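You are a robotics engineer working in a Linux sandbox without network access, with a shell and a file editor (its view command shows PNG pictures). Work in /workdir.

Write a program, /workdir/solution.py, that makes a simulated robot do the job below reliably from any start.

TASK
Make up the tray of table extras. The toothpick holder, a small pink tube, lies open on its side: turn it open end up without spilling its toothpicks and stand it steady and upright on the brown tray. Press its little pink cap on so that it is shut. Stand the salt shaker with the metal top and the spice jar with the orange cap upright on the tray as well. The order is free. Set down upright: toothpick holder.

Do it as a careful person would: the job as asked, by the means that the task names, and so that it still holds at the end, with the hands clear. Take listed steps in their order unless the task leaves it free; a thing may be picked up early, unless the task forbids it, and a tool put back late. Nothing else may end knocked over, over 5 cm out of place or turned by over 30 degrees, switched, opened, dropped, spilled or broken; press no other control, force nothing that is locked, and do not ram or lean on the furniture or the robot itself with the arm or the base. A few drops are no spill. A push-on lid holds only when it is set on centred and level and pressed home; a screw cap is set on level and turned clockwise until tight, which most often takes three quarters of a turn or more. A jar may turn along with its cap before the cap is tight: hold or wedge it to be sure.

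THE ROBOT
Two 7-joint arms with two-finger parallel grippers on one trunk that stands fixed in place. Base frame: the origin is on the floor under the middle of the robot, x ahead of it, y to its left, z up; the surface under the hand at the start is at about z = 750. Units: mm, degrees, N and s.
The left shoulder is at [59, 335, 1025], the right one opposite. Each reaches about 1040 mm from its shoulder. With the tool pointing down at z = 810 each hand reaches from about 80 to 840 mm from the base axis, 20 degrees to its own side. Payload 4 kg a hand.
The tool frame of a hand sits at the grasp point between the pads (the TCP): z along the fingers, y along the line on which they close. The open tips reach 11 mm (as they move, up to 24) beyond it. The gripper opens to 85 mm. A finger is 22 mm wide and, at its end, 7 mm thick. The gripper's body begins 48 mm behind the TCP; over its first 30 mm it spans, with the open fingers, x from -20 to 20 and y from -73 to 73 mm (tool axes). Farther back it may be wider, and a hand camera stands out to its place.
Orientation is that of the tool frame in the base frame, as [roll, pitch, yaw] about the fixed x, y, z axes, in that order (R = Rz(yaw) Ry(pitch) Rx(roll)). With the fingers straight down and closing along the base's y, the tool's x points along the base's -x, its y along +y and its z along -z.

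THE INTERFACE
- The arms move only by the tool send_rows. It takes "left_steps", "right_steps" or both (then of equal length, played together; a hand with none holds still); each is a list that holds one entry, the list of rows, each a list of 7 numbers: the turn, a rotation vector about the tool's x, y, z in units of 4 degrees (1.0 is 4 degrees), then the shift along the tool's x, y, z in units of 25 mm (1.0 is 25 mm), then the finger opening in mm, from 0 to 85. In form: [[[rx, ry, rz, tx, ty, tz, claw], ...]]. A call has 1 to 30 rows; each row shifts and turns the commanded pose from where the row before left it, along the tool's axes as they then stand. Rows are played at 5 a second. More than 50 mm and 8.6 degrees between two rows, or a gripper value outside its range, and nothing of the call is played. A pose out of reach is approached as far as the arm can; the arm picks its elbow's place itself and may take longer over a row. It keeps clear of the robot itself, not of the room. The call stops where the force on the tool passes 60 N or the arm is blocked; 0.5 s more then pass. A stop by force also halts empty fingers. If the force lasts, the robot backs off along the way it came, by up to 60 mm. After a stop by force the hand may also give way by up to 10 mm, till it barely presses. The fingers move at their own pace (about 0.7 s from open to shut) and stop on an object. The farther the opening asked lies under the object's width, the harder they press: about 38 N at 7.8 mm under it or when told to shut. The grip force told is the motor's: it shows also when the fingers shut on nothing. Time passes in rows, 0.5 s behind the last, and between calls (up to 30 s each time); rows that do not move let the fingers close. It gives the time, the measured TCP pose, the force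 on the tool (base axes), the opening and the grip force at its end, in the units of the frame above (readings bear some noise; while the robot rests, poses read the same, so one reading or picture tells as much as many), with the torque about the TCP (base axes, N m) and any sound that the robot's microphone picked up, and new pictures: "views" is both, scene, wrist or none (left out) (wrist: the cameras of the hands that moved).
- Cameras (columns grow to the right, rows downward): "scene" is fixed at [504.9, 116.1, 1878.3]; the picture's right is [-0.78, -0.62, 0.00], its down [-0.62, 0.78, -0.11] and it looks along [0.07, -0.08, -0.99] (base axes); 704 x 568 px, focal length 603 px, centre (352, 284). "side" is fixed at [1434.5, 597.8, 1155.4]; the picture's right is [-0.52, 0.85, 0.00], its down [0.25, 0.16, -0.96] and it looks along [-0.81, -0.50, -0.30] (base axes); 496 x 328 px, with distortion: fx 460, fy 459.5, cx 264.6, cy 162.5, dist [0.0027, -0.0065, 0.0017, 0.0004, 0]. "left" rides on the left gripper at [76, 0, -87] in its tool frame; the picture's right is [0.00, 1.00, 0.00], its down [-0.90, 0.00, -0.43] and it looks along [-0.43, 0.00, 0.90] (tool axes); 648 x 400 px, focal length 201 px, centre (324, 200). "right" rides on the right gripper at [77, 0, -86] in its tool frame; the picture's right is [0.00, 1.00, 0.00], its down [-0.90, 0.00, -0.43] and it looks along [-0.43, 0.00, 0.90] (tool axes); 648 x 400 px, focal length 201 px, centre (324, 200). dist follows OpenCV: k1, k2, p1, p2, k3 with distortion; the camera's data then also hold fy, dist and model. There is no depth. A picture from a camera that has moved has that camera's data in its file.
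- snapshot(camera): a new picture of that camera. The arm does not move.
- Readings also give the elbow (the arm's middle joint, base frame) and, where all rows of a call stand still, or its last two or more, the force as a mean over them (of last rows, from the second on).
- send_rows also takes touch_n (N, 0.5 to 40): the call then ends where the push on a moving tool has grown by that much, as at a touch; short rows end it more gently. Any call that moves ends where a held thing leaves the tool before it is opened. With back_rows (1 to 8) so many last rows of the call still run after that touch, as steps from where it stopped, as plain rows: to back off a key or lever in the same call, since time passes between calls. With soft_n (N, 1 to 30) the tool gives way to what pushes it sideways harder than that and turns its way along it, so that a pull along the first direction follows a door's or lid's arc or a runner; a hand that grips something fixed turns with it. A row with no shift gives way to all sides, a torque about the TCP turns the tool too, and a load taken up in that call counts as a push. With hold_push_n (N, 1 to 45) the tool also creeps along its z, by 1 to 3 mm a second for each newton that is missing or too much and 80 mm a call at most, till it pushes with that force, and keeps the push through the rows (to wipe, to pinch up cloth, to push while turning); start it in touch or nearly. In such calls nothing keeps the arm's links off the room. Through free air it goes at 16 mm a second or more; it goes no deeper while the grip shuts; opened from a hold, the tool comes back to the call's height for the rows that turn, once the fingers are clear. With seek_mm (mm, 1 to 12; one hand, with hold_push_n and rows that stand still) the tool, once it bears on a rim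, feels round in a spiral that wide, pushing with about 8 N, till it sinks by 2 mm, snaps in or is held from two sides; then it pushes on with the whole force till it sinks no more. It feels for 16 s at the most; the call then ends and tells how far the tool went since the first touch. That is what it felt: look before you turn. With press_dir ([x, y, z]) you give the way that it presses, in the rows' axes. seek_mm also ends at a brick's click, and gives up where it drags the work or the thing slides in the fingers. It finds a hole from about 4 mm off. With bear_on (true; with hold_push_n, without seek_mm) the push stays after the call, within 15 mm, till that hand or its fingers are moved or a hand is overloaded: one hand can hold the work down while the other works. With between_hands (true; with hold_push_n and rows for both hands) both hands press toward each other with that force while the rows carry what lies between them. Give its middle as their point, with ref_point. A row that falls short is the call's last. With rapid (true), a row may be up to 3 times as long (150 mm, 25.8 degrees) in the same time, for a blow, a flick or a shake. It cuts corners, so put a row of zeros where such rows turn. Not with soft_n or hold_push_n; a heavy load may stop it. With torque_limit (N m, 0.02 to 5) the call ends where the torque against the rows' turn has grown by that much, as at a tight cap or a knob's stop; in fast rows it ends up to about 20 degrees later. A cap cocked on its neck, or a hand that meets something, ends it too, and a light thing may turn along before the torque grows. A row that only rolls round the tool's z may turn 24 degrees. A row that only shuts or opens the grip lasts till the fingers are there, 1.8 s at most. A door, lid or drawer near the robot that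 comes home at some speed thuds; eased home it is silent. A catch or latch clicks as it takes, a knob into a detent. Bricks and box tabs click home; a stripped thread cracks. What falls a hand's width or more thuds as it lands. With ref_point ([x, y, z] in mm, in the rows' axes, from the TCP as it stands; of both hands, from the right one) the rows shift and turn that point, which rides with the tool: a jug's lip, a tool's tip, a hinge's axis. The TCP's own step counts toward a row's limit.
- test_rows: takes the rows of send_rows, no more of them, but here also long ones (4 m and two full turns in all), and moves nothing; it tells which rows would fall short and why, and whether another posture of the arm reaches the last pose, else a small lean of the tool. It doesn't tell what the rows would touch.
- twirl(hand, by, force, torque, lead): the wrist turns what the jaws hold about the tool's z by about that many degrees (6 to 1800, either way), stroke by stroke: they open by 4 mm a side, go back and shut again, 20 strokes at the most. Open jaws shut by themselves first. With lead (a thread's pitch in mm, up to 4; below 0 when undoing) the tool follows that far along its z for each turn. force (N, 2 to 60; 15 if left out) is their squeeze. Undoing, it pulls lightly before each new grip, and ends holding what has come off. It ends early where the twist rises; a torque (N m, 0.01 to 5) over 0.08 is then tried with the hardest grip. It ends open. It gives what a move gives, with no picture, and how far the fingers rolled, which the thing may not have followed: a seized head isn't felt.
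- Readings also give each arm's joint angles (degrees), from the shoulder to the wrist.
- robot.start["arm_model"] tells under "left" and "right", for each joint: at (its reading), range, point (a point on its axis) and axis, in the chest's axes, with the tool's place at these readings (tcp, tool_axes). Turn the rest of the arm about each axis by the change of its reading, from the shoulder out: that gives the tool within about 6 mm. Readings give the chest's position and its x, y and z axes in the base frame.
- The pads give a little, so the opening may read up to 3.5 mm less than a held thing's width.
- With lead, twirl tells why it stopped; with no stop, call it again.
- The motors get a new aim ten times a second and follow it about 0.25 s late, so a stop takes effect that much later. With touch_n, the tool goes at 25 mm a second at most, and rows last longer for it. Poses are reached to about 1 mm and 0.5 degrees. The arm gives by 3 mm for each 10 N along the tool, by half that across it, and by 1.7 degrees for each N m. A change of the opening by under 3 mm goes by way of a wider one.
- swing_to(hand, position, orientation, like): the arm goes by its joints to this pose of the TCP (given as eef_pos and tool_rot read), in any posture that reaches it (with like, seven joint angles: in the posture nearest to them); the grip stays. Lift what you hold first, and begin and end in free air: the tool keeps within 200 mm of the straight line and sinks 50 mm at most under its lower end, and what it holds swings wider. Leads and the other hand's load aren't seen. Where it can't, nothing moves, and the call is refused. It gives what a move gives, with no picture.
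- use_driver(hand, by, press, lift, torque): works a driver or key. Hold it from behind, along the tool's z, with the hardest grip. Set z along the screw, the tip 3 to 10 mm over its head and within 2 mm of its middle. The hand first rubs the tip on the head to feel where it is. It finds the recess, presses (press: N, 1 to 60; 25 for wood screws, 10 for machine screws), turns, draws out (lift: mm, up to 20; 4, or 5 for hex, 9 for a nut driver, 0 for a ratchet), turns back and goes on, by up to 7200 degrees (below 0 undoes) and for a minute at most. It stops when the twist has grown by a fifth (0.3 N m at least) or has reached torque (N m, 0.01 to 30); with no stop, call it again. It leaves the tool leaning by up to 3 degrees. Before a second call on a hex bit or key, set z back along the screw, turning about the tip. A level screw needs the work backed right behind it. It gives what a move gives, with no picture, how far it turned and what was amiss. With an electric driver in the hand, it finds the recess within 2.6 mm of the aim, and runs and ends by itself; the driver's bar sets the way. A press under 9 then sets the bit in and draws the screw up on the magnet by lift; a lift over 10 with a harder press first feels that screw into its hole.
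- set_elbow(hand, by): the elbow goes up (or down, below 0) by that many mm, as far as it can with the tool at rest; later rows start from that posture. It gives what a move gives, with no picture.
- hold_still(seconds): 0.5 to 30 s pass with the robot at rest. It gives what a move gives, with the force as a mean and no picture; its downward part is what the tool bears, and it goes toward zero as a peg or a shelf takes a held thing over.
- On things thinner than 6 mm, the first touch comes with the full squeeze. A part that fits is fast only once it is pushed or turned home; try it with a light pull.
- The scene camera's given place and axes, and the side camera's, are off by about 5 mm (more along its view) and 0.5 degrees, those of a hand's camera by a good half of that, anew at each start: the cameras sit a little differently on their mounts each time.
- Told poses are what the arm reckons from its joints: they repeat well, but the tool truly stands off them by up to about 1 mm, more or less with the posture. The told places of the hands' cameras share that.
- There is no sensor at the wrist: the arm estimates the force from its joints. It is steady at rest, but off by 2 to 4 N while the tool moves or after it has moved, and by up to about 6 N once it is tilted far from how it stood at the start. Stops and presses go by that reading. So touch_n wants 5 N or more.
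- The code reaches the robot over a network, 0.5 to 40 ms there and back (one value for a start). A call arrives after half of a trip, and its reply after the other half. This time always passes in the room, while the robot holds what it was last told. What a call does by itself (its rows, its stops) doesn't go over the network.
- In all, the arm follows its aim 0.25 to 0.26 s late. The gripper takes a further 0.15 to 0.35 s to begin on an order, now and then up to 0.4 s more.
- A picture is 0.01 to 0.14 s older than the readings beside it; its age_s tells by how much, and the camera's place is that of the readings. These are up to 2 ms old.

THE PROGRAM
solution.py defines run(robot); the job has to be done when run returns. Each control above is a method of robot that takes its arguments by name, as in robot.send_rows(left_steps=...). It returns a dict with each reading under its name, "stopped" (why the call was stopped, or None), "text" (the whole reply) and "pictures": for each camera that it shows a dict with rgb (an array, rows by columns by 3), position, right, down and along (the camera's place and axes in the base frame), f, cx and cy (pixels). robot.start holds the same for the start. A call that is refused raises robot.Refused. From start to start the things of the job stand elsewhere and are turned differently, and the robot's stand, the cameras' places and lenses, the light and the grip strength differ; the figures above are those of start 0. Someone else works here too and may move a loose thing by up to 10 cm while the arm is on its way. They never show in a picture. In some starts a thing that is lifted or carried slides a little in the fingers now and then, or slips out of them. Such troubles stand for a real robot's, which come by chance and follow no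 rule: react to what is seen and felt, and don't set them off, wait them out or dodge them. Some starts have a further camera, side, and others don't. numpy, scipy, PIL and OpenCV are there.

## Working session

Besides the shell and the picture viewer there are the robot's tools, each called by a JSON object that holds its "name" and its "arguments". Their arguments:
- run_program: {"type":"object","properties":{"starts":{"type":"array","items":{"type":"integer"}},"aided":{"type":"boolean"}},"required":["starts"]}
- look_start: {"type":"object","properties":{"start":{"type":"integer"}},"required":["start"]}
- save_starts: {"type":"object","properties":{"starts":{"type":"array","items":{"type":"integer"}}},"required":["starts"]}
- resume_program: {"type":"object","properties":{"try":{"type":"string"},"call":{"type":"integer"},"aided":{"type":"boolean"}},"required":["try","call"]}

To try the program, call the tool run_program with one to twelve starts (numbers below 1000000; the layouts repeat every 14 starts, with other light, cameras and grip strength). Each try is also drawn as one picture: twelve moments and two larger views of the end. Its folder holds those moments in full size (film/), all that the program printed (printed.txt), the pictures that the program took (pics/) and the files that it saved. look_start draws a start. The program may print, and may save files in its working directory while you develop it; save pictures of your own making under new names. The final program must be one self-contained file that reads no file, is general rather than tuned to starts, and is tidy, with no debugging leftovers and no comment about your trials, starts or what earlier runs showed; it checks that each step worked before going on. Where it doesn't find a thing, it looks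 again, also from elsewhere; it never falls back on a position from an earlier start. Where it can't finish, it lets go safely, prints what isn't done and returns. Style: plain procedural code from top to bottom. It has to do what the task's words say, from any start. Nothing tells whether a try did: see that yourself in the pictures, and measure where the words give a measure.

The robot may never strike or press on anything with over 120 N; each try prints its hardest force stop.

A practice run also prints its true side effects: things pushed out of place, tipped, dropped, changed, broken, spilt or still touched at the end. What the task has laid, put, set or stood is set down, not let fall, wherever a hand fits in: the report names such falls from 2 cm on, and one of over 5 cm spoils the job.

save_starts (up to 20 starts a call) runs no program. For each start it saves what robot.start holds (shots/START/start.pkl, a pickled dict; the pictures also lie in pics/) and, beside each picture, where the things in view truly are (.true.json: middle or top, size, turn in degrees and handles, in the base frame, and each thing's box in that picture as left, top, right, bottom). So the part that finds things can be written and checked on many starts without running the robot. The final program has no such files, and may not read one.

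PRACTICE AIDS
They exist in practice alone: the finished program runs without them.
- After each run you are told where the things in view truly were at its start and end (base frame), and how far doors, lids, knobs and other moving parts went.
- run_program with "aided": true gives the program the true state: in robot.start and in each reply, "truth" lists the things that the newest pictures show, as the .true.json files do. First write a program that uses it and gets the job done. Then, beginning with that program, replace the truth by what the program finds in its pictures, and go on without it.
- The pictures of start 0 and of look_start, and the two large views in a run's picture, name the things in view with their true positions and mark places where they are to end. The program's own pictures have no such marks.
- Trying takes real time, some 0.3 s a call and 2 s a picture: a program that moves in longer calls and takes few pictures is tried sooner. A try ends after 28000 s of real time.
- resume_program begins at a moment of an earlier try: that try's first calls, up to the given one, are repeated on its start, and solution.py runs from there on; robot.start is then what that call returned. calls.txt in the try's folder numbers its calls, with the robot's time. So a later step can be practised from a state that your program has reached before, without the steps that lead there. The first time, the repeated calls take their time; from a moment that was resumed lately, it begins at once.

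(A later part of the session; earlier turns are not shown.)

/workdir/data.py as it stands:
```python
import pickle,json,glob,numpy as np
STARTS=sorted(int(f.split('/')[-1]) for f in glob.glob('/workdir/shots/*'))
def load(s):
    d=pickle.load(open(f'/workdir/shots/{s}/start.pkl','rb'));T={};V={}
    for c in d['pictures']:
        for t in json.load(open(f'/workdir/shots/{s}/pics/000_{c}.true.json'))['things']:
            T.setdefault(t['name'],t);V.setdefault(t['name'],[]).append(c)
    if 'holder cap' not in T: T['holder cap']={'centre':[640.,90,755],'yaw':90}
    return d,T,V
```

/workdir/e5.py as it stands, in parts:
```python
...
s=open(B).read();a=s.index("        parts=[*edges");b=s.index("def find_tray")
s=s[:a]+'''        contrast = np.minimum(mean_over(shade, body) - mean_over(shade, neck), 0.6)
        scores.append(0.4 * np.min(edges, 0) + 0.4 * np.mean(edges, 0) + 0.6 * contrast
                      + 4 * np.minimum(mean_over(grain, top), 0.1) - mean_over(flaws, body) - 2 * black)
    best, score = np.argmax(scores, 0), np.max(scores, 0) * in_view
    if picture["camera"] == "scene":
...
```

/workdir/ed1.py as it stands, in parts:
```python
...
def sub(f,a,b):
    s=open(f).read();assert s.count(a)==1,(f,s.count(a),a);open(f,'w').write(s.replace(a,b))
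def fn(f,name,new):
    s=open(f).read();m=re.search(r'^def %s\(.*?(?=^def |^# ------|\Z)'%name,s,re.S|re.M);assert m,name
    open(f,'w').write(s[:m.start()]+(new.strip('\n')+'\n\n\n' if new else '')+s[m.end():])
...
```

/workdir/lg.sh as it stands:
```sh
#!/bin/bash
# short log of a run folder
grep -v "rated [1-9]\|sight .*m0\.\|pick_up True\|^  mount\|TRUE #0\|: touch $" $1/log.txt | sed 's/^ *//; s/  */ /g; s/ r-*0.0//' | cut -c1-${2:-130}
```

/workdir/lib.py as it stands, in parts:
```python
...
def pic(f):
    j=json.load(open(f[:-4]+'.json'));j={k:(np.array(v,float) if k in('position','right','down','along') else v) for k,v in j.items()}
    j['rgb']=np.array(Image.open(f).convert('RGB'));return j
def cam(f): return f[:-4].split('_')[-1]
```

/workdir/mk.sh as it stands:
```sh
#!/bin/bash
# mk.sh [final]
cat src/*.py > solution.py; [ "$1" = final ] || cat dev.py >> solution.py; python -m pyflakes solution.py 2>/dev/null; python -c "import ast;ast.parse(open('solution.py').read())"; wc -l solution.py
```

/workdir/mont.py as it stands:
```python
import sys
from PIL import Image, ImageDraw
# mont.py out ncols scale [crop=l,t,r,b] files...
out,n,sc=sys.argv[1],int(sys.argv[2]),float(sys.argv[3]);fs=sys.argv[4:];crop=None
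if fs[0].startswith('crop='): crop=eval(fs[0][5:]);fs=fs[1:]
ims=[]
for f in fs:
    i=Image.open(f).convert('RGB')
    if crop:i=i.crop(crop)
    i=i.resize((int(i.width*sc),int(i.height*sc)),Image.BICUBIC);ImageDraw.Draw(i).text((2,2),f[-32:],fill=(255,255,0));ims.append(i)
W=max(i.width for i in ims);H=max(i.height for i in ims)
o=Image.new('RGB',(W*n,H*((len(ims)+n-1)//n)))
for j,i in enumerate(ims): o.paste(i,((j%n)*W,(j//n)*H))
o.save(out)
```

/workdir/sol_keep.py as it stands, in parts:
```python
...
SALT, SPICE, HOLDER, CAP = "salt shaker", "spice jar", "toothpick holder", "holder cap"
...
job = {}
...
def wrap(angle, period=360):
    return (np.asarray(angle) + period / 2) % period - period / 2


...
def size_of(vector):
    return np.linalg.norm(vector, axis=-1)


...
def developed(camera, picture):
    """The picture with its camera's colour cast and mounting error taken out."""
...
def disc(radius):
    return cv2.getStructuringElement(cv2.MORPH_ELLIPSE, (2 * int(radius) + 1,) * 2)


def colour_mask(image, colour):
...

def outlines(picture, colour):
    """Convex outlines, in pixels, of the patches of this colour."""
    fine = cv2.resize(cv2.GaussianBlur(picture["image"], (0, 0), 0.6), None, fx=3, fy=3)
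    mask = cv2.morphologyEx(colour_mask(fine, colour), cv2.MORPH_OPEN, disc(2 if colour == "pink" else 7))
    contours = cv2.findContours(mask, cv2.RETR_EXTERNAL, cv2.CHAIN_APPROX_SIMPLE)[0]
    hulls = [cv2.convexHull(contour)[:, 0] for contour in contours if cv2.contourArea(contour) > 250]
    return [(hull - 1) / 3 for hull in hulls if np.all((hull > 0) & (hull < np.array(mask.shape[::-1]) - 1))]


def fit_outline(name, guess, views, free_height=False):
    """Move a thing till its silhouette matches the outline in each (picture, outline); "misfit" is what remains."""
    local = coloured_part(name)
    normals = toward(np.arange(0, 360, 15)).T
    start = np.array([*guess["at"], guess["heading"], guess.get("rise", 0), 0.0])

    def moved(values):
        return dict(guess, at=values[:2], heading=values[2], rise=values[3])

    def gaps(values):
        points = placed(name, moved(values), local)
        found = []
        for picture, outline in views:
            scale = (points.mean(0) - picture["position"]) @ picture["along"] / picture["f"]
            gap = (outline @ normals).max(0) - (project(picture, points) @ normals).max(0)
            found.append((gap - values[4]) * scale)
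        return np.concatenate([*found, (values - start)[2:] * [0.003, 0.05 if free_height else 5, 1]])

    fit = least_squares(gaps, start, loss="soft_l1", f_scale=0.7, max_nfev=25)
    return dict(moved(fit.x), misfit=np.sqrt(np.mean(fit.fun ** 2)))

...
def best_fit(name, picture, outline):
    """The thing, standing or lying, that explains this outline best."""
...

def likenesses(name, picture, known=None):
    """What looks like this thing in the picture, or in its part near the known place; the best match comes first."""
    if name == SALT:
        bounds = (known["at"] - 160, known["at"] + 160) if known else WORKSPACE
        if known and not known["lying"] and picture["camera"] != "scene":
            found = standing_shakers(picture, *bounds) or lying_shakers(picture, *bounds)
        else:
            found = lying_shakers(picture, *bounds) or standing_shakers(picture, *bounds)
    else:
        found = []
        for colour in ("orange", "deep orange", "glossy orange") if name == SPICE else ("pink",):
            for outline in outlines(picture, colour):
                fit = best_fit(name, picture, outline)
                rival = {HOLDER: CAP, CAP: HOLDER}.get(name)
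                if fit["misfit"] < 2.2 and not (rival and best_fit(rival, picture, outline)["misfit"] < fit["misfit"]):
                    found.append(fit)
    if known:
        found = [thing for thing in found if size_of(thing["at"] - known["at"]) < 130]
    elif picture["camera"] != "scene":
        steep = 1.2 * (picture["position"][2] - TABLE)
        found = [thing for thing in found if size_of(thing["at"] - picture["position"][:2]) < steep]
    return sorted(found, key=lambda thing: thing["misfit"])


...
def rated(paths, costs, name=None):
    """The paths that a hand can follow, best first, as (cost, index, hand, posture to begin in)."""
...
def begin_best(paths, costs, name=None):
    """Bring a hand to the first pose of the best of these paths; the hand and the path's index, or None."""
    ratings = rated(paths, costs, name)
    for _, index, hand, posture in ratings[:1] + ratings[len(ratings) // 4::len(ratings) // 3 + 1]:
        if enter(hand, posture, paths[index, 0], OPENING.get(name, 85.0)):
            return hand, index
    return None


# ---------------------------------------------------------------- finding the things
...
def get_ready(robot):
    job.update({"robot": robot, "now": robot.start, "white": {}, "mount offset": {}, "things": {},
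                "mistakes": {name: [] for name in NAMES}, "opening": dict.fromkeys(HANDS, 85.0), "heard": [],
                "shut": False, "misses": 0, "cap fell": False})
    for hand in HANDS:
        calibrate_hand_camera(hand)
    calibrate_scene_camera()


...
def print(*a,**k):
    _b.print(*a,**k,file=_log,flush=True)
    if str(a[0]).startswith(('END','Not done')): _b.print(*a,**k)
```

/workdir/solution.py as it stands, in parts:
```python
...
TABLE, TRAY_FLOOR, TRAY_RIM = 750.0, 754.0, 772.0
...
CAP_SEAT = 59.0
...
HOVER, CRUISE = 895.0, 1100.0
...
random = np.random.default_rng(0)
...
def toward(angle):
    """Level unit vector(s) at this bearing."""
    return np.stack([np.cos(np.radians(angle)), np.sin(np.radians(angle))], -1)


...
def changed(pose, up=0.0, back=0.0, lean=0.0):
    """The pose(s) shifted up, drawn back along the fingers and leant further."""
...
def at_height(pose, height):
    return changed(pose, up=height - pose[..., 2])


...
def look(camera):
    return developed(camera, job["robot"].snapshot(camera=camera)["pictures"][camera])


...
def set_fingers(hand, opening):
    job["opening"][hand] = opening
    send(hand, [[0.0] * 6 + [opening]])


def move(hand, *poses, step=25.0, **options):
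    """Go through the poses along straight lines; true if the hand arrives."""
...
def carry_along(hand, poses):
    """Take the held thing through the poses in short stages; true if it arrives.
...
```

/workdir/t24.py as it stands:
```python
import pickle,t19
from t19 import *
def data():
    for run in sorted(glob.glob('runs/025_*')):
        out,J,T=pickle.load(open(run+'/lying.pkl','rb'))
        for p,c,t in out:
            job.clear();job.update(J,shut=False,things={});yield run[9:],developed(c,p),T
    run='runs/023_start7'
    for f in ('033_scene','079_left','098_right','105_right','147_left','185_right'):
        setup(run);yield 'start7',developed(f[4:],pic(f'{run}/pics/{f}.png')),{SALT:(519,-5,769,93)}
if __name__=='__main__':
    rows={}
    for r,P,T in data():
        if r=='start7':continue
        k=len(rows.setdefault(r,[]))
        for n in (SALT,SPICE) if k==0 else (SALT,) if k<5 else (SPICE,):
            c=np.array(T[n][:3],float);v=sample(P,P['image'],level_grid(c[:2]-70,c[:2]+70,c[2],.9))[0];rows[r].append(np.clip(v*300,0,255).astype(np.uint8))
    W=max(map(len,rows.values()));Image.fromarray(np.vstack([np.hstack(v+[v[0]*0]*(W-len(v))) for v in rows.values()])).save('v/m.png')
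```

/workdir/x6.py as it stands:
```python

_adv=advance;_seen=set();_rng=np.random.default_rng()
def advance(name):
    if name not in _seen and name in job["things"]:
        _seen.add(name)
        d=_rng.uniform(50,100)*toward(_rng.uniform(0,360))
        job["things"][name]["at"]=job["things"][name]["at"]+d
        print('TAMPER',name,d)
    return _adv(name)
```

```bash
cd /workdir; ./mk.sh; sed -n '/ADVANCE holder/,$p' runs/032_start126/log.txt | sed 's/^ *//; s/  */ /g; s/ r-*0.0//' | cut -c1-150 | tail -75
```

```text
1292 solution.py
#209 t420 ADVANCE cap [515.9 105.4] h-22 m0.31
rated 255 ok 2.5s cost 5.9 l q[26, 27, 0, 60, 0, 92, -94] pick [516, 105, 781, 68, 0] put [516, 106, 865, 68, 0] lift 30
#213 t434 sight cap [517.6 108.7] h67 m0.18
#215 t437 sight cap None
#215 t437 pick_up False [517.8 109.8 837.9 67.2 0. ] w 44.7
#219 t446 ADVANCE cap [515.8 105.4] h-20 m0.26
rated 202 ok 2.0s cost 6.0 l q[26, 27, 0, 61, 0, 92, -96] pick [516, 105, 781, 70, 0] put [516, 106, 865, 68, 0] lift 30
#223 t460 sight cap [517.4 108.7] h67 m0.21
#225 t463 sight cap None
#225 t463 pick_up False [516.7 108.9 838.1 67.1 -0.3] w 44.7
#229 t472 ADVANCE cap [516. 105.4] h-21 m0.21
rated 253 ok 2.4s cost 6.0 l q[26, 27, 0, 60, 0, 92, -95] pick [516, 105, 781, 69, 0] put [516, 106, 865, 68, 0] lift 30
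#233 t486 sight cap [517.5 108.9] h66 m0.21
#235 t489 sight cap None
#235 t489 pick_up False [517.8 108.7 838.4 66.4 -0. ] w 44.7
#239 t498 ADVANCE cap [515.9 105.3] h-22 m0.22
rated 248 ok 2.4s cost 6.0 l q[26, 27, 0, 60, 0, 92, -94] pick [516, 105, 781, 68, 0] put [516, 106, 865, 68, 0] lift 30
#243 t511 sight cap [517.6 108.5] h66 m0.20
#245 t514 sight cap None
#245 t514 pick_up False [517.6 108.6 838.1 66.5 0. ] w 44.7
#249 t524 ADVANCE cap [515.9 105.3] h-21 m0.23
rated 220 ok 2.3s cost 6.0 l q[26, 27, 0, 60, 0, 92, -95] pick [516, 105, 781, 69, 0] put [516, 106, 865, 68, 0] lift 30
#253 t537 sight cap [517.5 108.6] h67 m0.19
#255 t540 sight cap None
#255 t540 pick_up False [517.8 108.9 837.8 66.6 -0.2] w 44.7
#259 t550 ADVANCE cap [516. 105.5] h-21 m0.24
rated 239 ok 2.4s cost 6.0 l q[26, 27, 0, 60, 0, 92, -95] pick [516, 105, 781, 69, 0] put [516, 106, 865, 68, 0] lift 30
#263 t563 sight cap [517.7 108.7] h-22 m0.19
#265 t566 sight cap None
#265 t566 pick_up False [517.2 108.1 837.4 67.4 -0.4] w 44.7
#269 t576 ADVANCE cap [516. 105.3] h-20 m0.27
rated 222 ok 2.6s cost 6.0 l q[26, 27, 0, 60, 0, 92, -96] pick [516, 105, 781, 70, 0] put [516, 106, 865, 68, 0] lift 30
#273 t590 sight cap [517.8 108.6] h66 m0.19
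#275 t593 sight cap None
#275 t593 pick_up False [517. 108. 837.9 66.4 0.1] w 44.7
#279 t602 ADVANCE cap [515.8 105.4] h-21 m0.28
rated 207 ok 2.4s cost 6.0 l q[26, 27, 0, 61, 0, 92, -95] pick [516, 105, 781, 69, 0] put [516, 106, 865, 68, 0] lift 30
#283 t616 sight cap [517.7 108.6] h66 m0.20
#285 t619 sight cap None
#285 t619 pick_up False [517.1 108.7 838.4 66.5 -0.2] w 44.7
#289 t628 ADVANCE cap [516.1 105.5] h-22 m0.37
rated 242 ok 2.4s cost 6.0 l q[26, 27, 0, 60, 0, 92, -94] pick [516, 105, 781, 68, 0] put [516, 106, 865, 68, 0] lift 30
#293 t642 sight cap [517.5 108.9] h67 m0.19
#295 t645 sight cap None
#295 t645 pick_up False [517.6 109.3 838.3 66.9 -0.2] w 44.7
#299 t654 ADVANCE cap [516. 105.3] h-20 m0.25
rated 218 ok 2.2s cost 6.0 l q[26, 27, 0, 60, 0, 92, -96] pick [516, 105, 781, 70, 0] put [516, 106, 865, 68, 0] lift 30
#303 t668 sight cap [517.6 108.8] h67 m0.18
#305 t671 sight cap None
#305 t671 pick_up False [518. 108. 837.6 66.9 0.1] w 44.7
#309 t680 ADVANCE cap [516. 105.3] h-21 m0.24
rated 235 ok 2.4s cost 6.0 l q[26, 27, 0, 60, 0, 92, -95] pick [516, 105, 781, 69, 0] put [516, 106, 865, 68, 0] lift 30
#313 t694 sight cap [517.7 109. ] h68 m0.20
#315 t697 sight cap None
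#315 t697 pick_up False [517.8 108.4 838.3 68. -0.1] w 44.7
#319 t706 ADVANCE cap [515.8 105.5] h-21 m0.22
rated 197 ok 2.1s cost 6.0 l q[26, 27, 0, 61, 0, 92, -95] pick [516, 105, 781, 69, 0] put [516, 106, 865, 68, 0] lift 30
#323 t719 sight cap [517.4 108.6] h66 m0.20
#325 t722 sight cap None
#325 t722 pick_up False [517.8 109. 838.2 66.5 -0.1] w 44.7
#329 t732 ADVANCE cap [515.9 105.4] h-21 m0.26
rated 242 ok 2.4s cost 6.0 l q[26, 27, 0, 60, 0, 92, -95] pick [516, 105, 781, 69, 0] put [516, 106, 865, 68, 0] lift 30
#333 t745 sight cap [517.5 108.8] h-23 m0.21
#335 t748 sight cap None
#335 t748 pick_up False [517.2 108.6 837.1 67.9 -0.4] w 44.7
#339 t758 INSPECT
rated 226 ok 1.1s cost 0.4 l q[-1, 31, 1, 56, 1, 84, -10] pick [636, 348, 961, 12, 9] put [636, 348, 961, 12, 9] lift 0
#342 t766 sight salt [693. 352.4] h0 m0.23
rated 375 ok 1.6s cost 0.3 l q[7, 25, 0, 67, 0, 67, -1] pick [654, 257, 959, -6, 20] put [654, 257, 959, -6, 20] lift 0
#346 t774 sight spice [693.6 245.1] h14 m0.16
rated 355 ok 2.1s cost 0.6 r q[33, 37, -3, 50, -20, 77, 55] pick [531, 133, 921, 89, 27] put [531, 133, 921, 89, 27] lift 0
#353 t790 sight holder [536.7 156.3] h247 m0.27
mouth_shade h247 0.23
Not done: the holder cap is not pressed on.
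END #357 t799 cpu 146 False misses 0
```

```bash
cd /workdir; sed -n '/ADVANCE cap/,$p' runs/032_start126/log.txt | sed 's/^ *//; s/  */ /g; s/ r-*0.0//' | cut -c1-170 | head -42; ls runs/032_start126/pics | sed -n 30,60p | tr '\n' ' '
```

```text
#159 t324 ADVANCE cap [ 581.8 -185.2] h-3 m0.21
rated 163 ok 1.5s cost 55.8 r q[11, 33, -9, 51, 5, 96, 69] pick [582, -185, 777, 87, 0] put [516, 106, 865, 68, 0] lift 34
#163 t336 sight cap [ 660.3 -140.6] h3 m0.28
#163 t336 pick_up False [ 581.2 -186. 894.5 86.8 -0.3] w 45.1
#167 t344 ADVANCE cap [ 660.3 -140.6] h3 m0.28
rated 170 ok 1.5s cost 14.5 r q[14, 36, -8, 46, 5, 98, 73] pick [660, -141, 777, 93, 0] put [516, 106, 865, 68, 0] lift 34
#171 t356 sight cap [ 660.3 -140.7] h-1 m0.19
#173 t359 sight cap [ 660.3 -140.9] h-1 m0.14
INHAND #175 cap [ 0.9 0. 21.2] tilt 3 w 29.2 at [ 661. -140. 756.]
#175 t364 pick_up True [ 660.9 -140.9 777.2 88.9 -0.1] w 29.2
cap in hand -0.5
cap in hand 1.5
cap in hand 1.7
#191 t377 aim None holder [538.1 159.2] h158 m0.38
#193 t383 send_rows r [516.2 105.4 782.4] F [-1.4, -0.8, 2.3] w 28.8 stopped in row 22 (right hand): touch 
#199 t394 ADVANCE cap [515.9 105.4] h-22 m0.19
rated 238 ok 2.6s cost 6.0 l q[26, 27, 0, 60, 0, 92, -94] pick [516, 105, 781, 68, 0] put [516, 106, 865, 68, 0] lift 30
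#203 t408 sight cap [517.5 108.8] h67 m0.17
#205 t411 sight cap None
#205 t411 pick_up False [518.1 108.1 837.8 67.4 0.2] w 44.7
#209 t420 ADVANCE cap [515.9 105.4] h-22 m0.31
rated 255 ok 2.5s cost 5.9 l q[26, 27, 0, 60, 0, 92, -94] pick [516, 105, 781, 68, 0] put [516, 106, 865, 68, 0] lift 30
#213 t434 sight cap [517.6 108.7] h67 m0.18
#215 t437 sight cap None
#215 t437 pick_up False [517.8 109.8 837.9 67.2 0. ] w 44.7
#219 t446 ADVANCE cap [515.8 105.4] h-20 m0.26
rated 202 ok 2.0s cost 6.0 l q[26, 27, 0, 61, 0, 92, -96] pick [516, 105, 781, 70, 0] put [516, 106, 865, 68, 0] lift 30
#223 t460 sight cap [517.4 108.7] h67 m0.21
#225 t463 sight cap None
#225 t463 pick_up False [516.7 108.9 838.1 67.1 -0.3] w 44.7
#229 t472 ADVANCE cap [516. 105.4] h-21 m0.21
rated 253 ok 2.4s cost 6.0 l q[26, 27, 0, 60, 0, 92, -95] pick [516, 105, 781, 69, 0] put [516, 106, 865, 68, 0] lift 30
#233 t486 sight cap [517.5 108.9] h66 m0.21
#235 t489 sight cap None
#235 t489 pick_up False [517.8 108.7 838.4 66.4 -0. ] w 44.7
#239 t498 ADVANCE cap [515.9 105.3] h-22 m0.22
rated 248 ok 2.4s cost 6.0 l q[26, 27, 0, 60, 0, 92, -94] pick [516, 105, 781, 68, 0] put [516, 106, 865, 68, 0] lift 30
#243 t511 sight cap [517.6 108.5] h66 m0.20
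#245 t514 sight cap None
#245 t514 pick_up False [517.6 108.6 838.1 66.5 0. ] w 44.7
#249 t524 ADVANCE cap [515.9 105.3] h-21 m0.23
rated 220 ok 2.3s cost 6.0 l q[26, 27, 0, 60, 0, 92, -95] pick [516, 105, 781, 69, 0] put [516, 106, 865, 68, 0] lift 30
096_left.png 101_scene.json 101_scene.png 107_right.json 107_right.png 113_scene.json 113_scene.png 119_right.json 119_right.png 129_left.json 129_left.png 135_left.json 135_left.png 137_left.json 137_left.png 156_left.json 156_left.png 161_scene.json 161_scene.png 166_left.json 166_left.png 169_left.json 169_left.png 185_left.json 185_left.png 190_scene.json 190_scene.png 194_right.json 194_right.png 199_scene.json 199_scene.png 
```

```bash
cd /workdir; ls runs/032_start126/pics | grep png | sed -n 24,50p | tr '\n' ' '; grep -n "snapshot" runs/032_start126/calls.txt | sed -n 20,40p | tr '\n' ';'
```

```text
161_scene.png 166_left.png 169_left.png 185_left.png 190_scene.png 194_right.png 199_scene.png 203_right.png 205_right.png 209_right.png 222_right.png 224_right.png 233_scene.png 237_left.png 239_left.png 244_scene.png 248_left.png 250_left.png 255_scene.png 259_left.png 261_left.png 266_scene.png 270_left.png 272_left.png 277_scene.png 281_left.png 283_left.png 132:132 277.8 s snapshot;137:137 291.9 s snapshot;139:139 295.2 s snapshot;154:154 313.7 s snapshot;159:159 324.5 s snapshot;163:163 336.3 s snapshot;167:167 344.0 s snapshot;171:171 355.9 s snapshot;173:173 359.0 s snapshot;176:176 363.8 s snapshot;189:189 375.2 s snapshot;191:191 377.1 s snapshot;199:199 394.2 s snapshot;203:203 407.9 s snapshot;205:205 411.1 s snapshot;209:209 420.3 s snapshot;213:213 434.1 s snapshot;215:215 437.2 s snapshot;219:219 446.4 s snapshot;223:223 459.6 s snapshot;225:225 462.7 s snapshot;
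```

```bash
cd /workdir; rm -f v/m.png; python mont.py v/m.png 2 1.0 runs/032_start126/pics/237_left.png runs/032_start126/pics/239_left.png runs/032_start126/pics/222_right.png runs/032_start126/pics/224_right.png; ls v/m.png
```

```text
v/m.png
```

View /workdir/v/m.png

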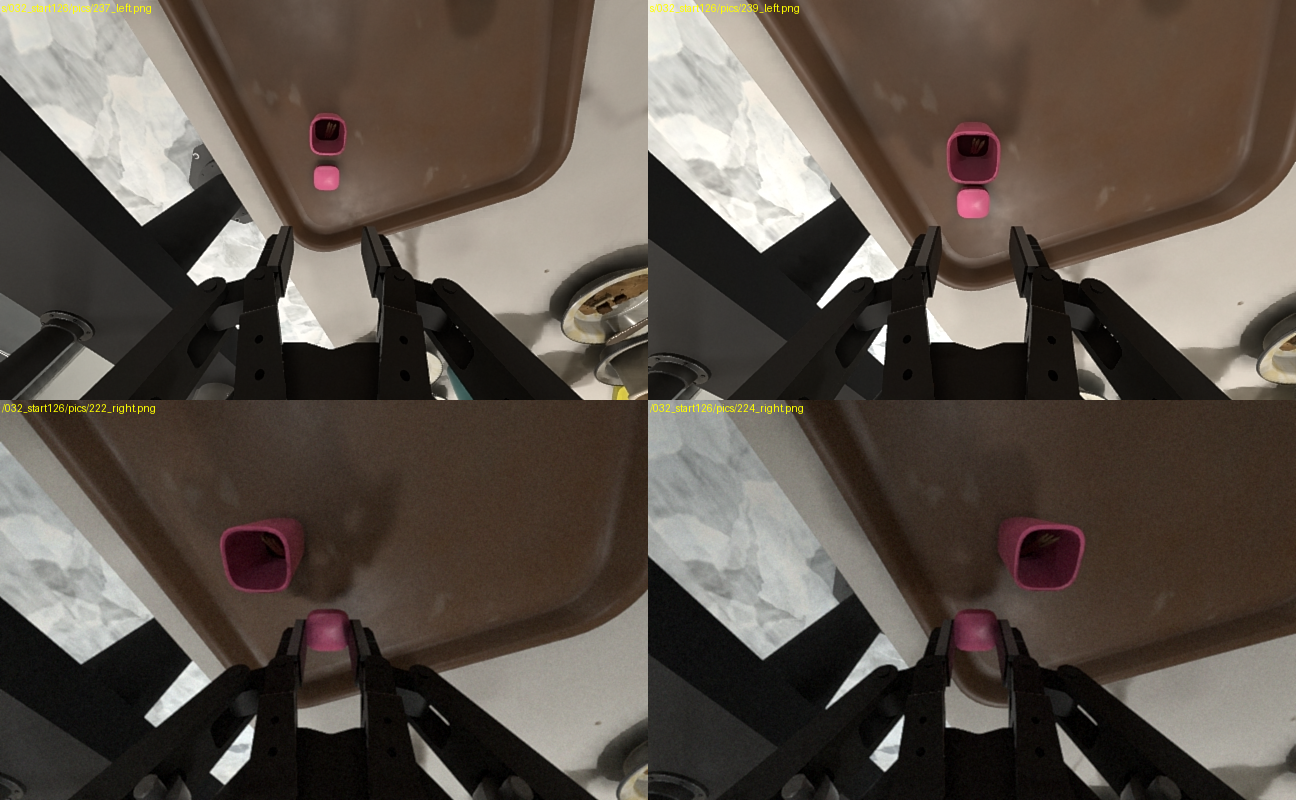

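```bash
cd /workdir; cat t27.py | head -30; cat lib.py | head -40; cat ed1.py
```

```text
from t24 import *
for r,P,T in data():
    if SPICE not in T:continue
    c=np.array(T[SPICE][:2],float)
    if P['camera']!='scene' and size_of(P['position'][:2]-c)>140:continue
    F=likenesses(SPICE,P,dict(at=c))
    print(r[5:],P['camera'][0],*['%s %s h%.0f m%.2f |'%(f['lying'],(f['at']-c).round(),f['heading']%360,f['misfit']) for f in F[:2]])
import json,glob,numpy as np
from PIL import Image
def pic(f):
    j=json.load(open(f[:-4]+'.json'));j={k:(np.array(v,float) if k in('position','right','down','along') else v) for k,v in j.items()}
    j['rgb']=np.array(Image.open(f).convert('RGB'));return j
def cam(f): return f[:-4].split('_')[-1]
import re
def sub(f,a,b):
    s=open(f).read();assert s.count(a)==1,(f,s.count(a),a);open(f,'w').write(s.replace(a,b))
def fn(f,name,new):
    s=open(f).read();m=re.search(r'^def %s\(.*?(?=^def |^# ------|\Z)'%name,s,re.S|re.M);assert m,name
    open(f,'w').write(s[:m.start()]+(new.strip('\n')+'\n\n\n' if new else '')+s[m.end():])
A,B,C,D=['src/%s.py'%n for n in('a_head','b_see','c_arm','d_steps')]
```

```bash
cd /workdir; cat > t32.py <<'EOF'
import sys,time
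from lib import *
exec(''.join(open('src/%s.py'%n).read() for n in('a_head','b_see','c_arm','d_steps')))
np.set_printoptions(precision=1,suppress=True)
job.update({"white":{}, "mount offset":{}, "shut":False,"tray":dict(at=np.array([605.,220]),heading=90.)})
if __name__=="__main__":
  for f in ('237_left','239_left','250_left','261_left','233_scene'):
    P=developed(cam(f+'.png'),pic('runs/032_start126/pics/%s.png'%f))
    print(f,[(o.min(0).round(),o.max(0).round()) for o in outlines(P,'pink')])
    for n in (CAP,HOLDER): print('   ',n,[(t['at'],t['lying'],round(t['misfit'],2)) for t in likenesses(n,P)])
EOF
python t32.py
```

```text
237_left [(array([313., 164.]), array([339., 190.])), (array([308., 112.]), array([347., 156.]))]
    holder cap [(array([518.5, 104.5]), False, np.float64(0.17))]
    toothpick holder [(array([538.6, 154.2]), False, np.float64(0.2))]
239_left [(array([298., 121.]), array([352., 218.]))]
    holder cap []
    toothpick holder [(array([530.8, 134.3]), True, np.float64(1.72))]
250_left [(array([299., 123.]), array([353., 219.]))]
    holder cap []
    toothpick holder [(array([530.5, 134.6]), True, np.float64(1.74))]
261_left [(array([300., 121.]), array([355., 218.]))]
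    holder cap []
    toothpick holder [(array([530.8, 134.5]), True, np.float64(1.69))]
233_scene [(array([405., 342.]), array([426., 366.])), (array([408., 316.]), array([426., 336.]))]
    holder cap [(array([523.9, 107.8]), False, np.float64(0.2))]
    toothpick holder [(array([543.4, 157.3]), False, np.float64(0.66))]
```

```bash
cd /workdir; cat > ed7.py <<'EOF'
from ed1 import *
fn(B,'outlines','''
def outlines(picture, colour):
    """Outlines, in pixels, of the patches of this colour that lie wholly in the picture."""
    fine = cv2.resize(cv2.GaussianBlur(picture["image"], (0, 0), 0.6), None, fx=3, fy=3)
    mask = cv2.morphologyEx(colour_mask(fine, colour), cv2.MORPH_OPEN, disc(2 if colour == "pink" else 7))
    contours = cv2.findContours(mask, cv2.RETR_EXTERNAL, cv2.CHAIN_APPROX_SIMPLE)[0]
    return [np.float32(contour[:, 0] - 1) / 3 for contour in contours
            if cv2.contourArea(contour) > 250 and np.all((contour > 0) & (contour < np.array(mask.shape[::-1]) - 1))]


def halves(outline):
    """The two parts of an outline that is cut from its deepest notch so that they are as little hollow as can be."""
    hull = cv2.convexHull(outline)
    outline = np.roll(outline, -np.argmax([cv2.pointPolygonTest(hull, point, True) for point in outline.tolist()]), 0)
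    cuts = [(outline[:end + 1], np.vstack([outline[end:], outline[:1]])) for end in range(1, len(outline))]
    return min(cuts, key=lambda parts: sum(cv2.contourArea(cv2.convexHull(part)) for part in parts))
''')
sub(B,'''def likenesses(name, picture, known=None):''','''def pink_things(picture, outline):
    """What a pink patch shows, by name: the holder, the cap, or both where they touch."""
    options = [{name: best_fit(name, picture, outline)} for name in (HOLDER, CAP)]
    if min(options[0][HOLDER]["misfit"], options[1][CAP]["misfit"]) > 0.7:
        options += [{HOLDER: best_fit(HOLDER, picture, first), CAP: best_fit(CAP, picture, second)}
                    for first, second in itertools.permutations(halves(outline))]
    return min(options, key=lambda things: sum(thing["misfit"] for thing in things.values()))


def likenesses(name, picture, known=None):''')
sub(B,'''    else:
        found = []
        for colour in ("orange", "deep orange", "glossy orange") if name == SPICE else ("pink",):
            for outline in outlines(picture, colour):
                fit = best_fit(name, picture, outline)
                rival = {HOLDER: CAP, CAP: HOLDER}.get(name)
                if fit["misfit"] < 2.2 and not (rival and best_fit(rival, picture, outline)["misfit"] < fit["misfit"]):
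                    found.append(fit)
''','''    elif name == SPICE:
        found = [best_fit(SPICE, picture, outline) for colour in ("orange", "deep orange", "glossy orange")
                 for outline in outlines(picture, colour)]
    else:
        found = [pink_things(picture, outline).get(name) for outline in outlines(picture, "pink")]
    found = [thing for thing in found if thing and thing["misfit"] < 2.2]
''')
sub(C,'''    """Bring a hand to the first pose of the best of these paths; the hand and the path's index, or None."""
    ratings = rated(paths, costs, name)
''','''    """Bring a hand to the first pose of the best of these paths; the hand and the path's index, or None.

    A path costs more each time that one has been begun at the same place from the same side.
    """
    repeats = sum((size_of(paths[:, 0, :2] - pose[:2]) < 35) & (np.abs(wrap(paths[:, 0, 3] - pose[3])) < 40)
                  for pose in job["begun"])
    ratings = rated(paths, costs + 3 * repeats, name)
''')
sub(C,'''OPENING.get(name, 85.0)):
            return hand, index''','''OPENING.get(name, 85.0)):
            job["begun"].append(paths[index, 0].copy())
            return hand, index''')
sub(D,'''"shut": False, "misses": 0,''','''"begun": [], "shut": False, "misses": 0,''')
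EOF
python ed7.py; python t32.py; cat t7.py | head -40
```

```text
237_left [(array([313., 164.], dtype=float32), array([339., 190.], dtype=float32)), (array([308., 112.], dtype=float32), array([347., 156.], dtype=float32))]
    holder cap [(array([518.5, 104.5]), False, np.float64(0.17))]
    toothpick holder [(array([538.6, 154.2]), False, np.float64(0.2))]
239_left [(array([298., 121.], dtype=float32), array([352., 218.], dtype=float32))]
    holder cap [(array([518.5, 104.4]), False, np.float64(0.32))]
    toothpick holder [(array([538.8, 153.8]), False, np.float64(0.29))]
250_left [(array([299., 123.], dtype=float32), array([353., 219.], dtype=float32))]
    holder cap [(array([518.2, 104.6]), False, np.float64(0.26))]
    toothpick holder [(array([538.5, 154. ]), False, np.float64(0.34))]
261_left [(array([300., 121.], dtype=float32), array([355., 218.], dtype=float32))]
    holder cap [(array([518.3, 104.5]), False, np.float64(0.29))]
    toothpick holder [(array([538.6, 154. ]), False, np.float64(0.27))]
233_scene [(array([405., 342.], dtype=float32), array([426., 366.], dtype=float32)), (array([408., 316.], dtype=float32), array([426., 336.], dtype=float32))]
    holder cap [(array([523.9, 107.8]), False, np.float64(0.2))]
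    toothpick holder [(array([543.4, 157.3]), False, np.float64(0.66))]
from data import *;import time,sys
exec(open('src/a_head.py').read()+open('src/b_see.py').read())
np.set_printoptions(precision=1,suppress=True,linewidth=170)
lying_shakers=lambda *a:[]
def one(s):
    d,T,V=load(s);job.clear();job.update(white={},shut=False,things={});job['mount offset']={}
    P={c:developed(c,d['pictures'][c]) for c in('scene','left','right')};o={};t0=time.time();job['first scene']=P['scene']
    tr=find_tray(P['scene']);line=f'{s} '
    if tr: job['tray']=tr;o['tray']=[*(tr['at']-T['canteen tray']['centre'][:2]),float(wrap(tr['heading']-T['canteen tray']['yaw'],180)),tr['score']]
    offs=[];bad=[]
    for n in(HOLDER,CAP,SPICE,SALT):
        c=np.array(T[n]['centre'][:2]);F={k:likenesses(n,P[k]) for k in P}
        if F['scene']: job['things'][n]=F['scene'][0]
        for k,f in F.items():
            g=[t for t in f if size_of(t['at']-c)<35]
            if g:
                o[n,k=='scene']=[size_of(g[0]['at']-c),g[0]['misfit']]
                if g[0]['lying']!=(n==HOLDER): bad.append((n,k,'lying?'))
                if n==HOLDER:o['hh',k=='scene']=[abs(wrap(g[0]['heading']-45,180))]
                if n==CAP:o['ch',k=='scene']=[abs(wrap(g[0]['heading'],90))]
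            elif k=='scene': bad.append((n,'missed'))
            w=[t for t in f if size_of(t['at']-c)>=35]
            if w:o[n,'false',k=='scene']=[w[0]['misfit']]
            if w and (not g or w[0]['misfit']<g[0]['misfit']+.05): bad.append((n,k,'false first',w[0]['at'],w[0]['lying'],round(w[0]['misfit'],2),g and round(g[0]['misfit'],2)))
            if k!='scene':
                offs+=[a['at']-b['at'] for a in f for b in F['scene'] if size_of(a['at']-b['at'])<35]
    off=np.median(offs,0) if offs else np.zeros(2)
    if tr:o['trayerr']=[size_of(np.array(o['tray'][:2])),size_of(o['tray'][:2]+off),len(offs)]
    else: bad.append('no tray')
    o['time']=[time.time()-t0]
    if s<14:
        m=clutter_map(P['scene']);im=d['pictures']['scene']['rgb'].astype(np.float32);im[...,1]=im[...,1]*(1-m*.6)+255*m*.6;cv2.imwrite(f'v/cl{s:02}.png',im[...,::-1])
    return s,o,bad
from multiprocessing import Pool
cv2.setNumThreads(1)
A={}
for s,o,bad in Pool(2).map(one,STARTS):
    if bad:print(s,*[str(b).replace('np.float64','').replace('np.float32','').replace('array','') for b in bad])
    for k,v in o.items():A.setdefault(k,[]).append(v)
np.set_printoptions(precision=2)
```

```bash
cd /workdir; cat > t33.py <<'EOF'
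from t32 import *
from multiprocessing import Pool
cv2.setNumThreads(1)
def one(r):
    out=[];job['white']={};job.pop('tray',0);n=0
    fs=sorted(glob.glob(r+'/pics/*.png'))
    for f in fs:
        if cam(f)=='side':continue
        P=developed(cam(f),pic(f))
        for shut in (False,):
          job['shut']=shut
          for o in outlines(P,'pink'):
            t=pink_things(P,o);n+=1
            if len(t)==2 and min(x['misfit'] for x in t.values())<2.2: out.append((f[5:],{k[:8]:(v['at'].round().tolist(),v['lying'],round(float(v['misfit']),2)) for k,v in t.items()},[round(float(best_fit(k,P,o)['misfit']),2) for k in (HOLDER,CAP)]))
    return n,out
N=0
for n,out in Pool(2).map(one,sorted(glob.glob('runs/029_*')+glob.glob('runs/030_*'))):
    N+=n
    for o in out: print(*o)
print(N)
EOF
time python t33.py | cut -c1-200 | tail -40
```

```text
030_start113/pics/240_left.png {'toothpic': ([603.0, 17.0], False, 1.29), 'holder c': ([635.0, -39.0], True, 1.66)} [3.96, 9.93]
1273
real	2m28.633s
user	4m14.663s
sys	0m19.269s
```

```bash
cd /workdir; time python t7.py 2>&1 | cut -c1-200 | tail -30
```

```text
41 ('salt shaker', 'left', 'false first', ([565., 466.]), False, (0.52), [])
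42 ('salt shaker', 'left', 'false first', ([637. , 518.5]), False, (0.51), [])
43 ('salt shaker', 'scene', 'false first', ([662.5, 545.5]), False, (0.26), (0.24))
44 ('salt shaker', 'left', 'false first', ([605.5, 517. ]), False, (0.39), [])
45 ('salt shaker', 'left', 'false first', ([554.5, 496. ]), False, (0.44), [])
47 ('salt shaker', 'left', 'false first', ([596.5, 463. ]), False, (0.33), [])
48 ('salt shaker', 'left', 'false first', ([559., 517.]), False, (0.34), [])
50 ('salt shaker', 'left', 'false first', ([602.5, 485.5]), False, (0.49), [])
51 ('salt shaker', 'left', 'false first', ([560.5, 557.5]), False, (0.38), [])
52 ('salt shaker', 'left', 'false first', ([632.5, 502. ]), False, (0.21), [])
55 ('salt shaker', 'left', 'false first', ([553. , 455.5]), False, (0.4), [])
63 ('holder cap', 'left', 'lying?')
tray 60 [-11.   0.   5.  12.] [-13.  -2.   6.  16.] [-2.  0.  1.  2.] [0.64 0.83 0.92 0.94]
('toothpick holder', True) 59 [ 0.64  7.35 12.73 20.88] [0.22 0.45 0.7  1.25]
('hh', True) 59 [0.   0.42 1.13 6.41]
('toothpick holder', False) 58 [0.68 3.85 6.36 8.13] [0.33 0.55 0.68 0.75]
('hh', False) 58 [0.01 0.28 0.94 1.42]
('holder cap', True) 60 [ 0.76  7.2  12.63 18.83] [0.17 0.24 0.32 1.3 ]
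('ch', True) 60 [ 0.04  1.1   3.11 27.64]
('holder cap', False) 60 [0.41 3.52 6.45 8.45] [0.2  0.3  0.37 0.46]
('ch', False) 60 [0.03 1.88 3.11 3.79]
('spice jar', True) 60 [ 2.33  7.21 13.77 17.37] [0.25 0.57 0.83 0.95]
('salt shaker', True) 60 [ 0.71  7.83 12.16 16.28] [0.02 0.11 0.22 0.35]
('salt shaker', 'false', True) 52 [0.19 0.4  0.52 0.55]
('salt shaker', 'false', False) 43 [0.21 0.38 0.51 0.54]
trayerr 60 [ 1.41  6.56 12.58 18.36] [0.26 4.49 7.65 9.68] [ 1.   4.   7.2 21. ]
time 60 [3.89 6.15 6.99 7.76]
('salt shaker', False) 24 [ 0.71  4.08  7.89 11.01] [0.04 0.19 0.48 0.55]
('spice jar', False) 9 [ 1.68  4.78 13.7  17.98] [0.52 1.23 1.54 1.92]
('holder cap', 'false', True) 1 [1.24 1.24 1.24 1.24]
real	3m17.648s
user	5m20.540s
sys	0m24.820s
```

```bash
cd /workdir; ./mk.sh
```

```text
1313 solution.py
```

{"name": "resume_program", "arguments": {"try": "032_start126", "call": 199, "aided": true}}

```text
start 126: the program ran to its end; ended at 482 s after 43 calls; force stops 0; side effects: none; picture: runs/033_start126/film.png
truly, at the start (base frame, mm): toothpick holder middle [479.0, -161.0, 764.0], turned -45.0 degrees; canteen tray middle [606.0, 224.0, 761.0], turned 90.0 degrees; salt shaker middle [888.0, -100.0, 794.0], turned -84.0 degrees; spice jar middle [1013.0, 260.0, 800.0], turned 6.0 degrees; jug lid middle [682.0, -402.0, 970.0], turned 28.0 degrees; curry plate middle [496.0, -317.0, 764.0], turned -50.0 degrees; water jug middle [660.0, -414.0, 859.0], turned 28.0 degrees; holder cap middle [660.0, -140.0, 755.0], turned -90.0 degrees; yoghurt plate middle [496.0, -505.0, 764.0], turned -15.0 degrees; chicken scrap middle [830.0, -232.0, 765.0], turned -117.0 degrees; chicken bone middle [845.0, -239.0, 766.0],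 turned -142.0 degrees; jug lid middle [751.0, -570.0, 997.0], turned 2.0 degrees; tumbler middle [730.0, 495.0, 796.0], turned -90.0 degrees; chicken scrap middle [851.0, -259.0, 767.0], turned -70.0 degrees
truly, at the end (base frame, mm): toothpick holder middle [538.0, 156.0, 785.0], turned -113.0 degrees; canteen tray middle [606.0, 224.0, 761.0], turned 90.0 degrees; salt shaker middle [691.0, 353.0, 798.0], turned -50.0 degrees; spice jar middle [691.0, 245.0, 804.0], turned 53.0 degrees
END #42 t482 cpu 24 True misses 0
```

```bash
cd /workdir; cat > x7.py <<'EOF'

_pc=press_cap;_done=[];_rng=np.random.default_rng()
def press_cap(hand,path):
    if _done: return _pc(hand,path)
    _done.append(1)
    carry_along(hand,path[1:5])
    gh=25.;clear=at_height(path[4],TRAY_FLOOR+CAP_SEAT+gh+16)
    aim=clear.copy();d=_rng.uniform(14,20)*toward(clear[3]+_rng.choice([0,180])+_rng.uniform(-30,30));aim[:2]=job["things"][HOLDER]["at"]+d
    print('DROP',d)
    move(hand,clear,aim);move(hand,changed(aim,up=-6));set_fingers(hand,60.);job['now']=job['robot'].hold_still(seconds=1.5)
    move(hand,at_height(aim,HOVER));look(hand);set_fingers(hand,0.)
    return False
EOF
cat src/*.py dev.py x7.py > solution.py
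```

```text
(no output)
```

{"name": "resume_program", "arguments": {"try": "032_start126", "call": 199, "aided": true}}

```text
start 126: the program ran to its end; ended at 620 s after 115 calls; force stops 0; side effects: none; picture: runs/034_start126/film.png
truly, at the start (base frame, mm): toothpick holder middle [479.0, -161.0, 764.0], turned -45.0 degrees; canteen tray middle [606.0, 224.0, 761.0], turned 90.0 degrees; salt shaker middle [888.0, -100.0, 794.0], turned -84.0 degrees; spice jar middle [1013.0, 260.0, 800.0], turned 6.0 degrees; jug lid middle [682.0, -402.0, 970.0], turned 28.0 degrees; curry plate middle [496.0, -317.0, 764.0], turned -50.0 degrees; water jug middle [660.0, -414.0, 859.0], turned 28.0 degrees; holder cap middle [660.0, -140.0, 755.0], turned -90.0 degrees; yoghurt plate middle [496.0, -505.0, 764.0], turned -15.0 degrees; chicken scrap middle [830.0, -232.0, 765.0], turned -117.0 degrees; chicken bone middle [845.0, -239.0, 766.0], turned -142.0 degrees; jug lid middle [751.0, -570.0, 997.0], turned 2.0 degrees; tumbler middle [730.0, 495.0, 796.0], turned -90.0 degrees; chicken scrap middle [851.0, -259.0, 767.0], turned -70.0 degrees
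truly, at the end (base frame, mm): toothpick holder middle [538.0, 158.0, 785.0], turned -113.0 degrees; canteen tray middle [606.0, 224.0, 761.0], turned 90.0 degrees; salt shaker middle [691.0, 353.0, 798.0], turned -50.0 degrees; spice jar middle [691.0, 245.0, 804.0], turned 53.0 degrees
END #114 t620 cpu 45 True misses 0
```

```bash
cd /workdir; ./lg.sh $(ls -d runs/* | tail -1) 140 | grep -v "cap in hand" | head -70
```

```text
tray [605. 220.] h90 m0.89
#1 t394 ADVANCE cap [516. 105.3] h-22 m0.23
TRUE #3 t414 cap 517 107 759 0 y -112.0
INHAND #9 cap [-3.3 -0. 21.6] tilt 0 w 28.8 at [517. 106. 759.]
DROP [ -7.8 -15. ]
TRUE #15 t430 cap 526 119 759 180 y 53.0
#25 t445 ADVANCE cap [525.3 117.4] h-26 m0.58
#29 t457 sight cap [529. 122.3] LYING h263 m1.17
#29 t457 pick_up False [526.2 117.7 894.8 64.1 -0.1] w 45.6
#33 t466 ADVANCE cap [529. 122.3] LYING h263 m1.17
rated 0 ok 0.0s 
#37 t480 pick_up False [528. 111.2 894.9 83.4 37.6] w 44.7
#41 t488 ADVANCE cap [526.1 118. ] h50 m0.37
INHAND #49 cap [-0.5 -0.7 22.6] tilt 180 w 28.8 at [527. 118. 759.]
INHAND #53 cap [-0.6 -1. 26. ] tilt 174 w 25.2 at [537. 110. 785.]
#54 t516 send_rows l [526.4 104.9 811.2] F [-1.7, -0.1, 0.6] w 0.0 stopped in row 18 (left hand): the held thing left the tool 
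TRUE #54 t516 cap 523 89 759 0 y 169.0
#60 t527 ADVANCE cap [522.5 87.7] h-11 m0.22
INHAND #68 cap [-0.6 -0.3 22.8] tilt 0 w 28.8 at [524. 89. 759.]
#90 t566 aim [537.9 158.4 811.1 427.2 0. ] holder [538. 158.5] h-23 m0.52
#93 t574 send_rows l [538.5 158.1 841. ] F [-0.3, 0.7, 1.0] w 28.8 stopped in row 21 (left hand): touch ['heard: snap']
#99 t585 INSPECT
mouth_shade h-22 1.00
END #114 t620 cpu 45 True misses 0
```

{"name": "resume_program", "arguments": {"try": "032_start126", "call": 199, "aided": true}}

```text
start 126: the program ran to its end; ended at 516 s after 47 calls; force stops 0; side effects: none; picture: runs/035_start126/film.png
truly, at the start (base frame, mm): toothpick holder middle [479.0, -161.0, 764.0], turned -45.0 degrees; canteen tray middle [606.0, 224.0, 761.0], turned 90.0 degrees; salt shaker middle [888.0, -100.0, 794.0], turned -84.0 degrees; spice jar middle [1013.0, 260.0, 800.0], turned 6.0 degrees; jug lid middle [682.0, -402.0, 970.0], turned 28.0 degrees; curry plate middle [496.0, -317.0, 764.0], turned -50.0 degrees; water jug middle [660.0, -414.0, 859.0], turned 28.0 degrees; holder cap middle [660.0, -140.0, 755.0], turned -90.0 degrees; yoghurt plate middle [496.0, -505.0, 764.0], turned -15.0 degrees; chicken scrap middle [830.0, -232.0, 765.0], turned -117.0 degrees; chicken bone middle [845.0, -239.0, 766.0], turned -142.0 degrees; jug lid middle [751.0, -570.0, 997.0], turned 2.0 degrees; tumbler middle [730.0, 495.0, 796.0], turned -90.0 degrees; chicken scrap middle [851.0, -259.0, 767.0], turned -70.0 degrees
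truly, at the end (base frame, mm): toothpick holder middle [537.0, 157.0, 785.0], turned -113.0 degrees; canteen tray middle [606.0, 224.0, 761.0], turned 90.0 degrees; salt shaker middle [691.0, 353.0, 798.0], turned -50.0 degrees; spice jar middle [691.0, 245.0, 804.0], turned 53.0 degrees
Not done: the holder cap is not pressed on.
END #46 t516 cpu 57 False misses 0
```

{"name": "resume_program", "arguments": {"try": "032_start126", "call": 199, "aided": true}}

```text
start 126: the program ran to its end; ended at 866 s after 268 calls; force stops 0; side effects: none; picture: runs/036_start126/film.png
truly, at the start (base frame, mm): toothpick holder middle [479.0, -161.0, 764.0], turned -45.0 degrees; canteen tray middle [606.0, 224.0, 761.0], turned 90.0 degrees; salt shaker middle [888.0, -100.0, 794.0], turned -84.0 degrees; spice jar middle [1013.0, 260.0, 800.0], turned 6.0 degrees; jug lid middle [682.0, -402.0, 970.0], turned 28.0 degrees; curry plate middle [496.0, -317.0, 764.0], turned -50.0 degrees; water jug middle [660.0, -414.0, 859.0], turned 28.0 degrees; holder cap middle [660.0, -140.0, 755.0], turned -90.0 degrees; yoghurt plate middle [496.0, -505.0, 764.0], turned -15.0 degrees; chicken scrap middle [830.0, -232.0, 765.0], turned -117.0 degrees; chicken bone middle [845.0, -239.0, 766.0], turned -142.0 degrees; jug lid middle [751.0, -570.0, 997.0], turned 2.0 degrees; tumbler middle [730.0, 495.0, 796.0], turned -90.0 degrees; chicken scrap middle [851.0, -259.0, 767.0], turned -70.0 degrees
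truly, at the end (base frame, mm): toothpick holder middle [538.0, 156.0, 785.0], turned -114.0 degrees; canteen tray middle [606.0, 224.0, 761.0], turned 90.0 degrees; salt shaker middle [691.0, 353.0, 798.0], turned -50.0 degrees; spice jar middle [691.0, 245.0, 804.0], turned 53.0 degrees
END #267 t866 cpu 58 True misses 0
```

{"name": "resume_program", "arguments": {"try": "032_start126", "call": 199, "aided": true}}

```text
start 126: the program ran to its end; ended at 651 s after 117 calls; force stops 0; side effects: none; picture: runs/037_start126/film.png
truly, at the start (base frame, mm): toothpick holder middle [479.0, -161.0, 764.0], turned -45.0 degrees; canteen tray middle [606.0, 224.0, 761.0], turned 90.0 degrees; salt shaker middle [888.0, -100.0, 794.0], turned -84.0 degrees; spice jar middle [1013.0, 260.0, 800.0], turned 6.0 degrees; jug lid middle [682.0, -402.0, 970.0], turned 28.0 degrees; curry plate middle [496.0, -317.0, 764.0], turned -50.0 degrees; water jug middle [660.0, -414.0, 859.0], turned 28.0 degrees; holder cap middle [660.0, -140.0, 755.0], turned -90.0 degrees; yoghurt plate middle [496.0, -505.0, 764.0], turned -15.0 degrees; chicken scrap middle [830.0, -232.0, 765.0], turned -117.0 degrees; chicken bone middle [845.0, -239.0, 766.0], turned -142.0 degrees; jug lid middle [751.0, -570.0, 997.0], turned 2.0 degrees; tumbler middle [730.0, 495.0, 796.0], turned -90.0 degrees; chicken scrap middle [851.0, -259.0, 767.0], turned -70.0 degrees
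truly, at the end (base frame, mm): toothpick holder middle [537.0, 157.0, 785.0], turned -113.0 degrees; canteen tray middle [606.0, 224.0, 761.0], turned 90.0 degrees; salt shaker middle [691.0, 353.0, 798.0], turned -50.0 degrees; spice jar middle [691.0, 245.0, 804.0], turned 53.0 degrees
Not done: the holder cap is not pressed on.
END #116 t651 cpu 66 False misses 0
```

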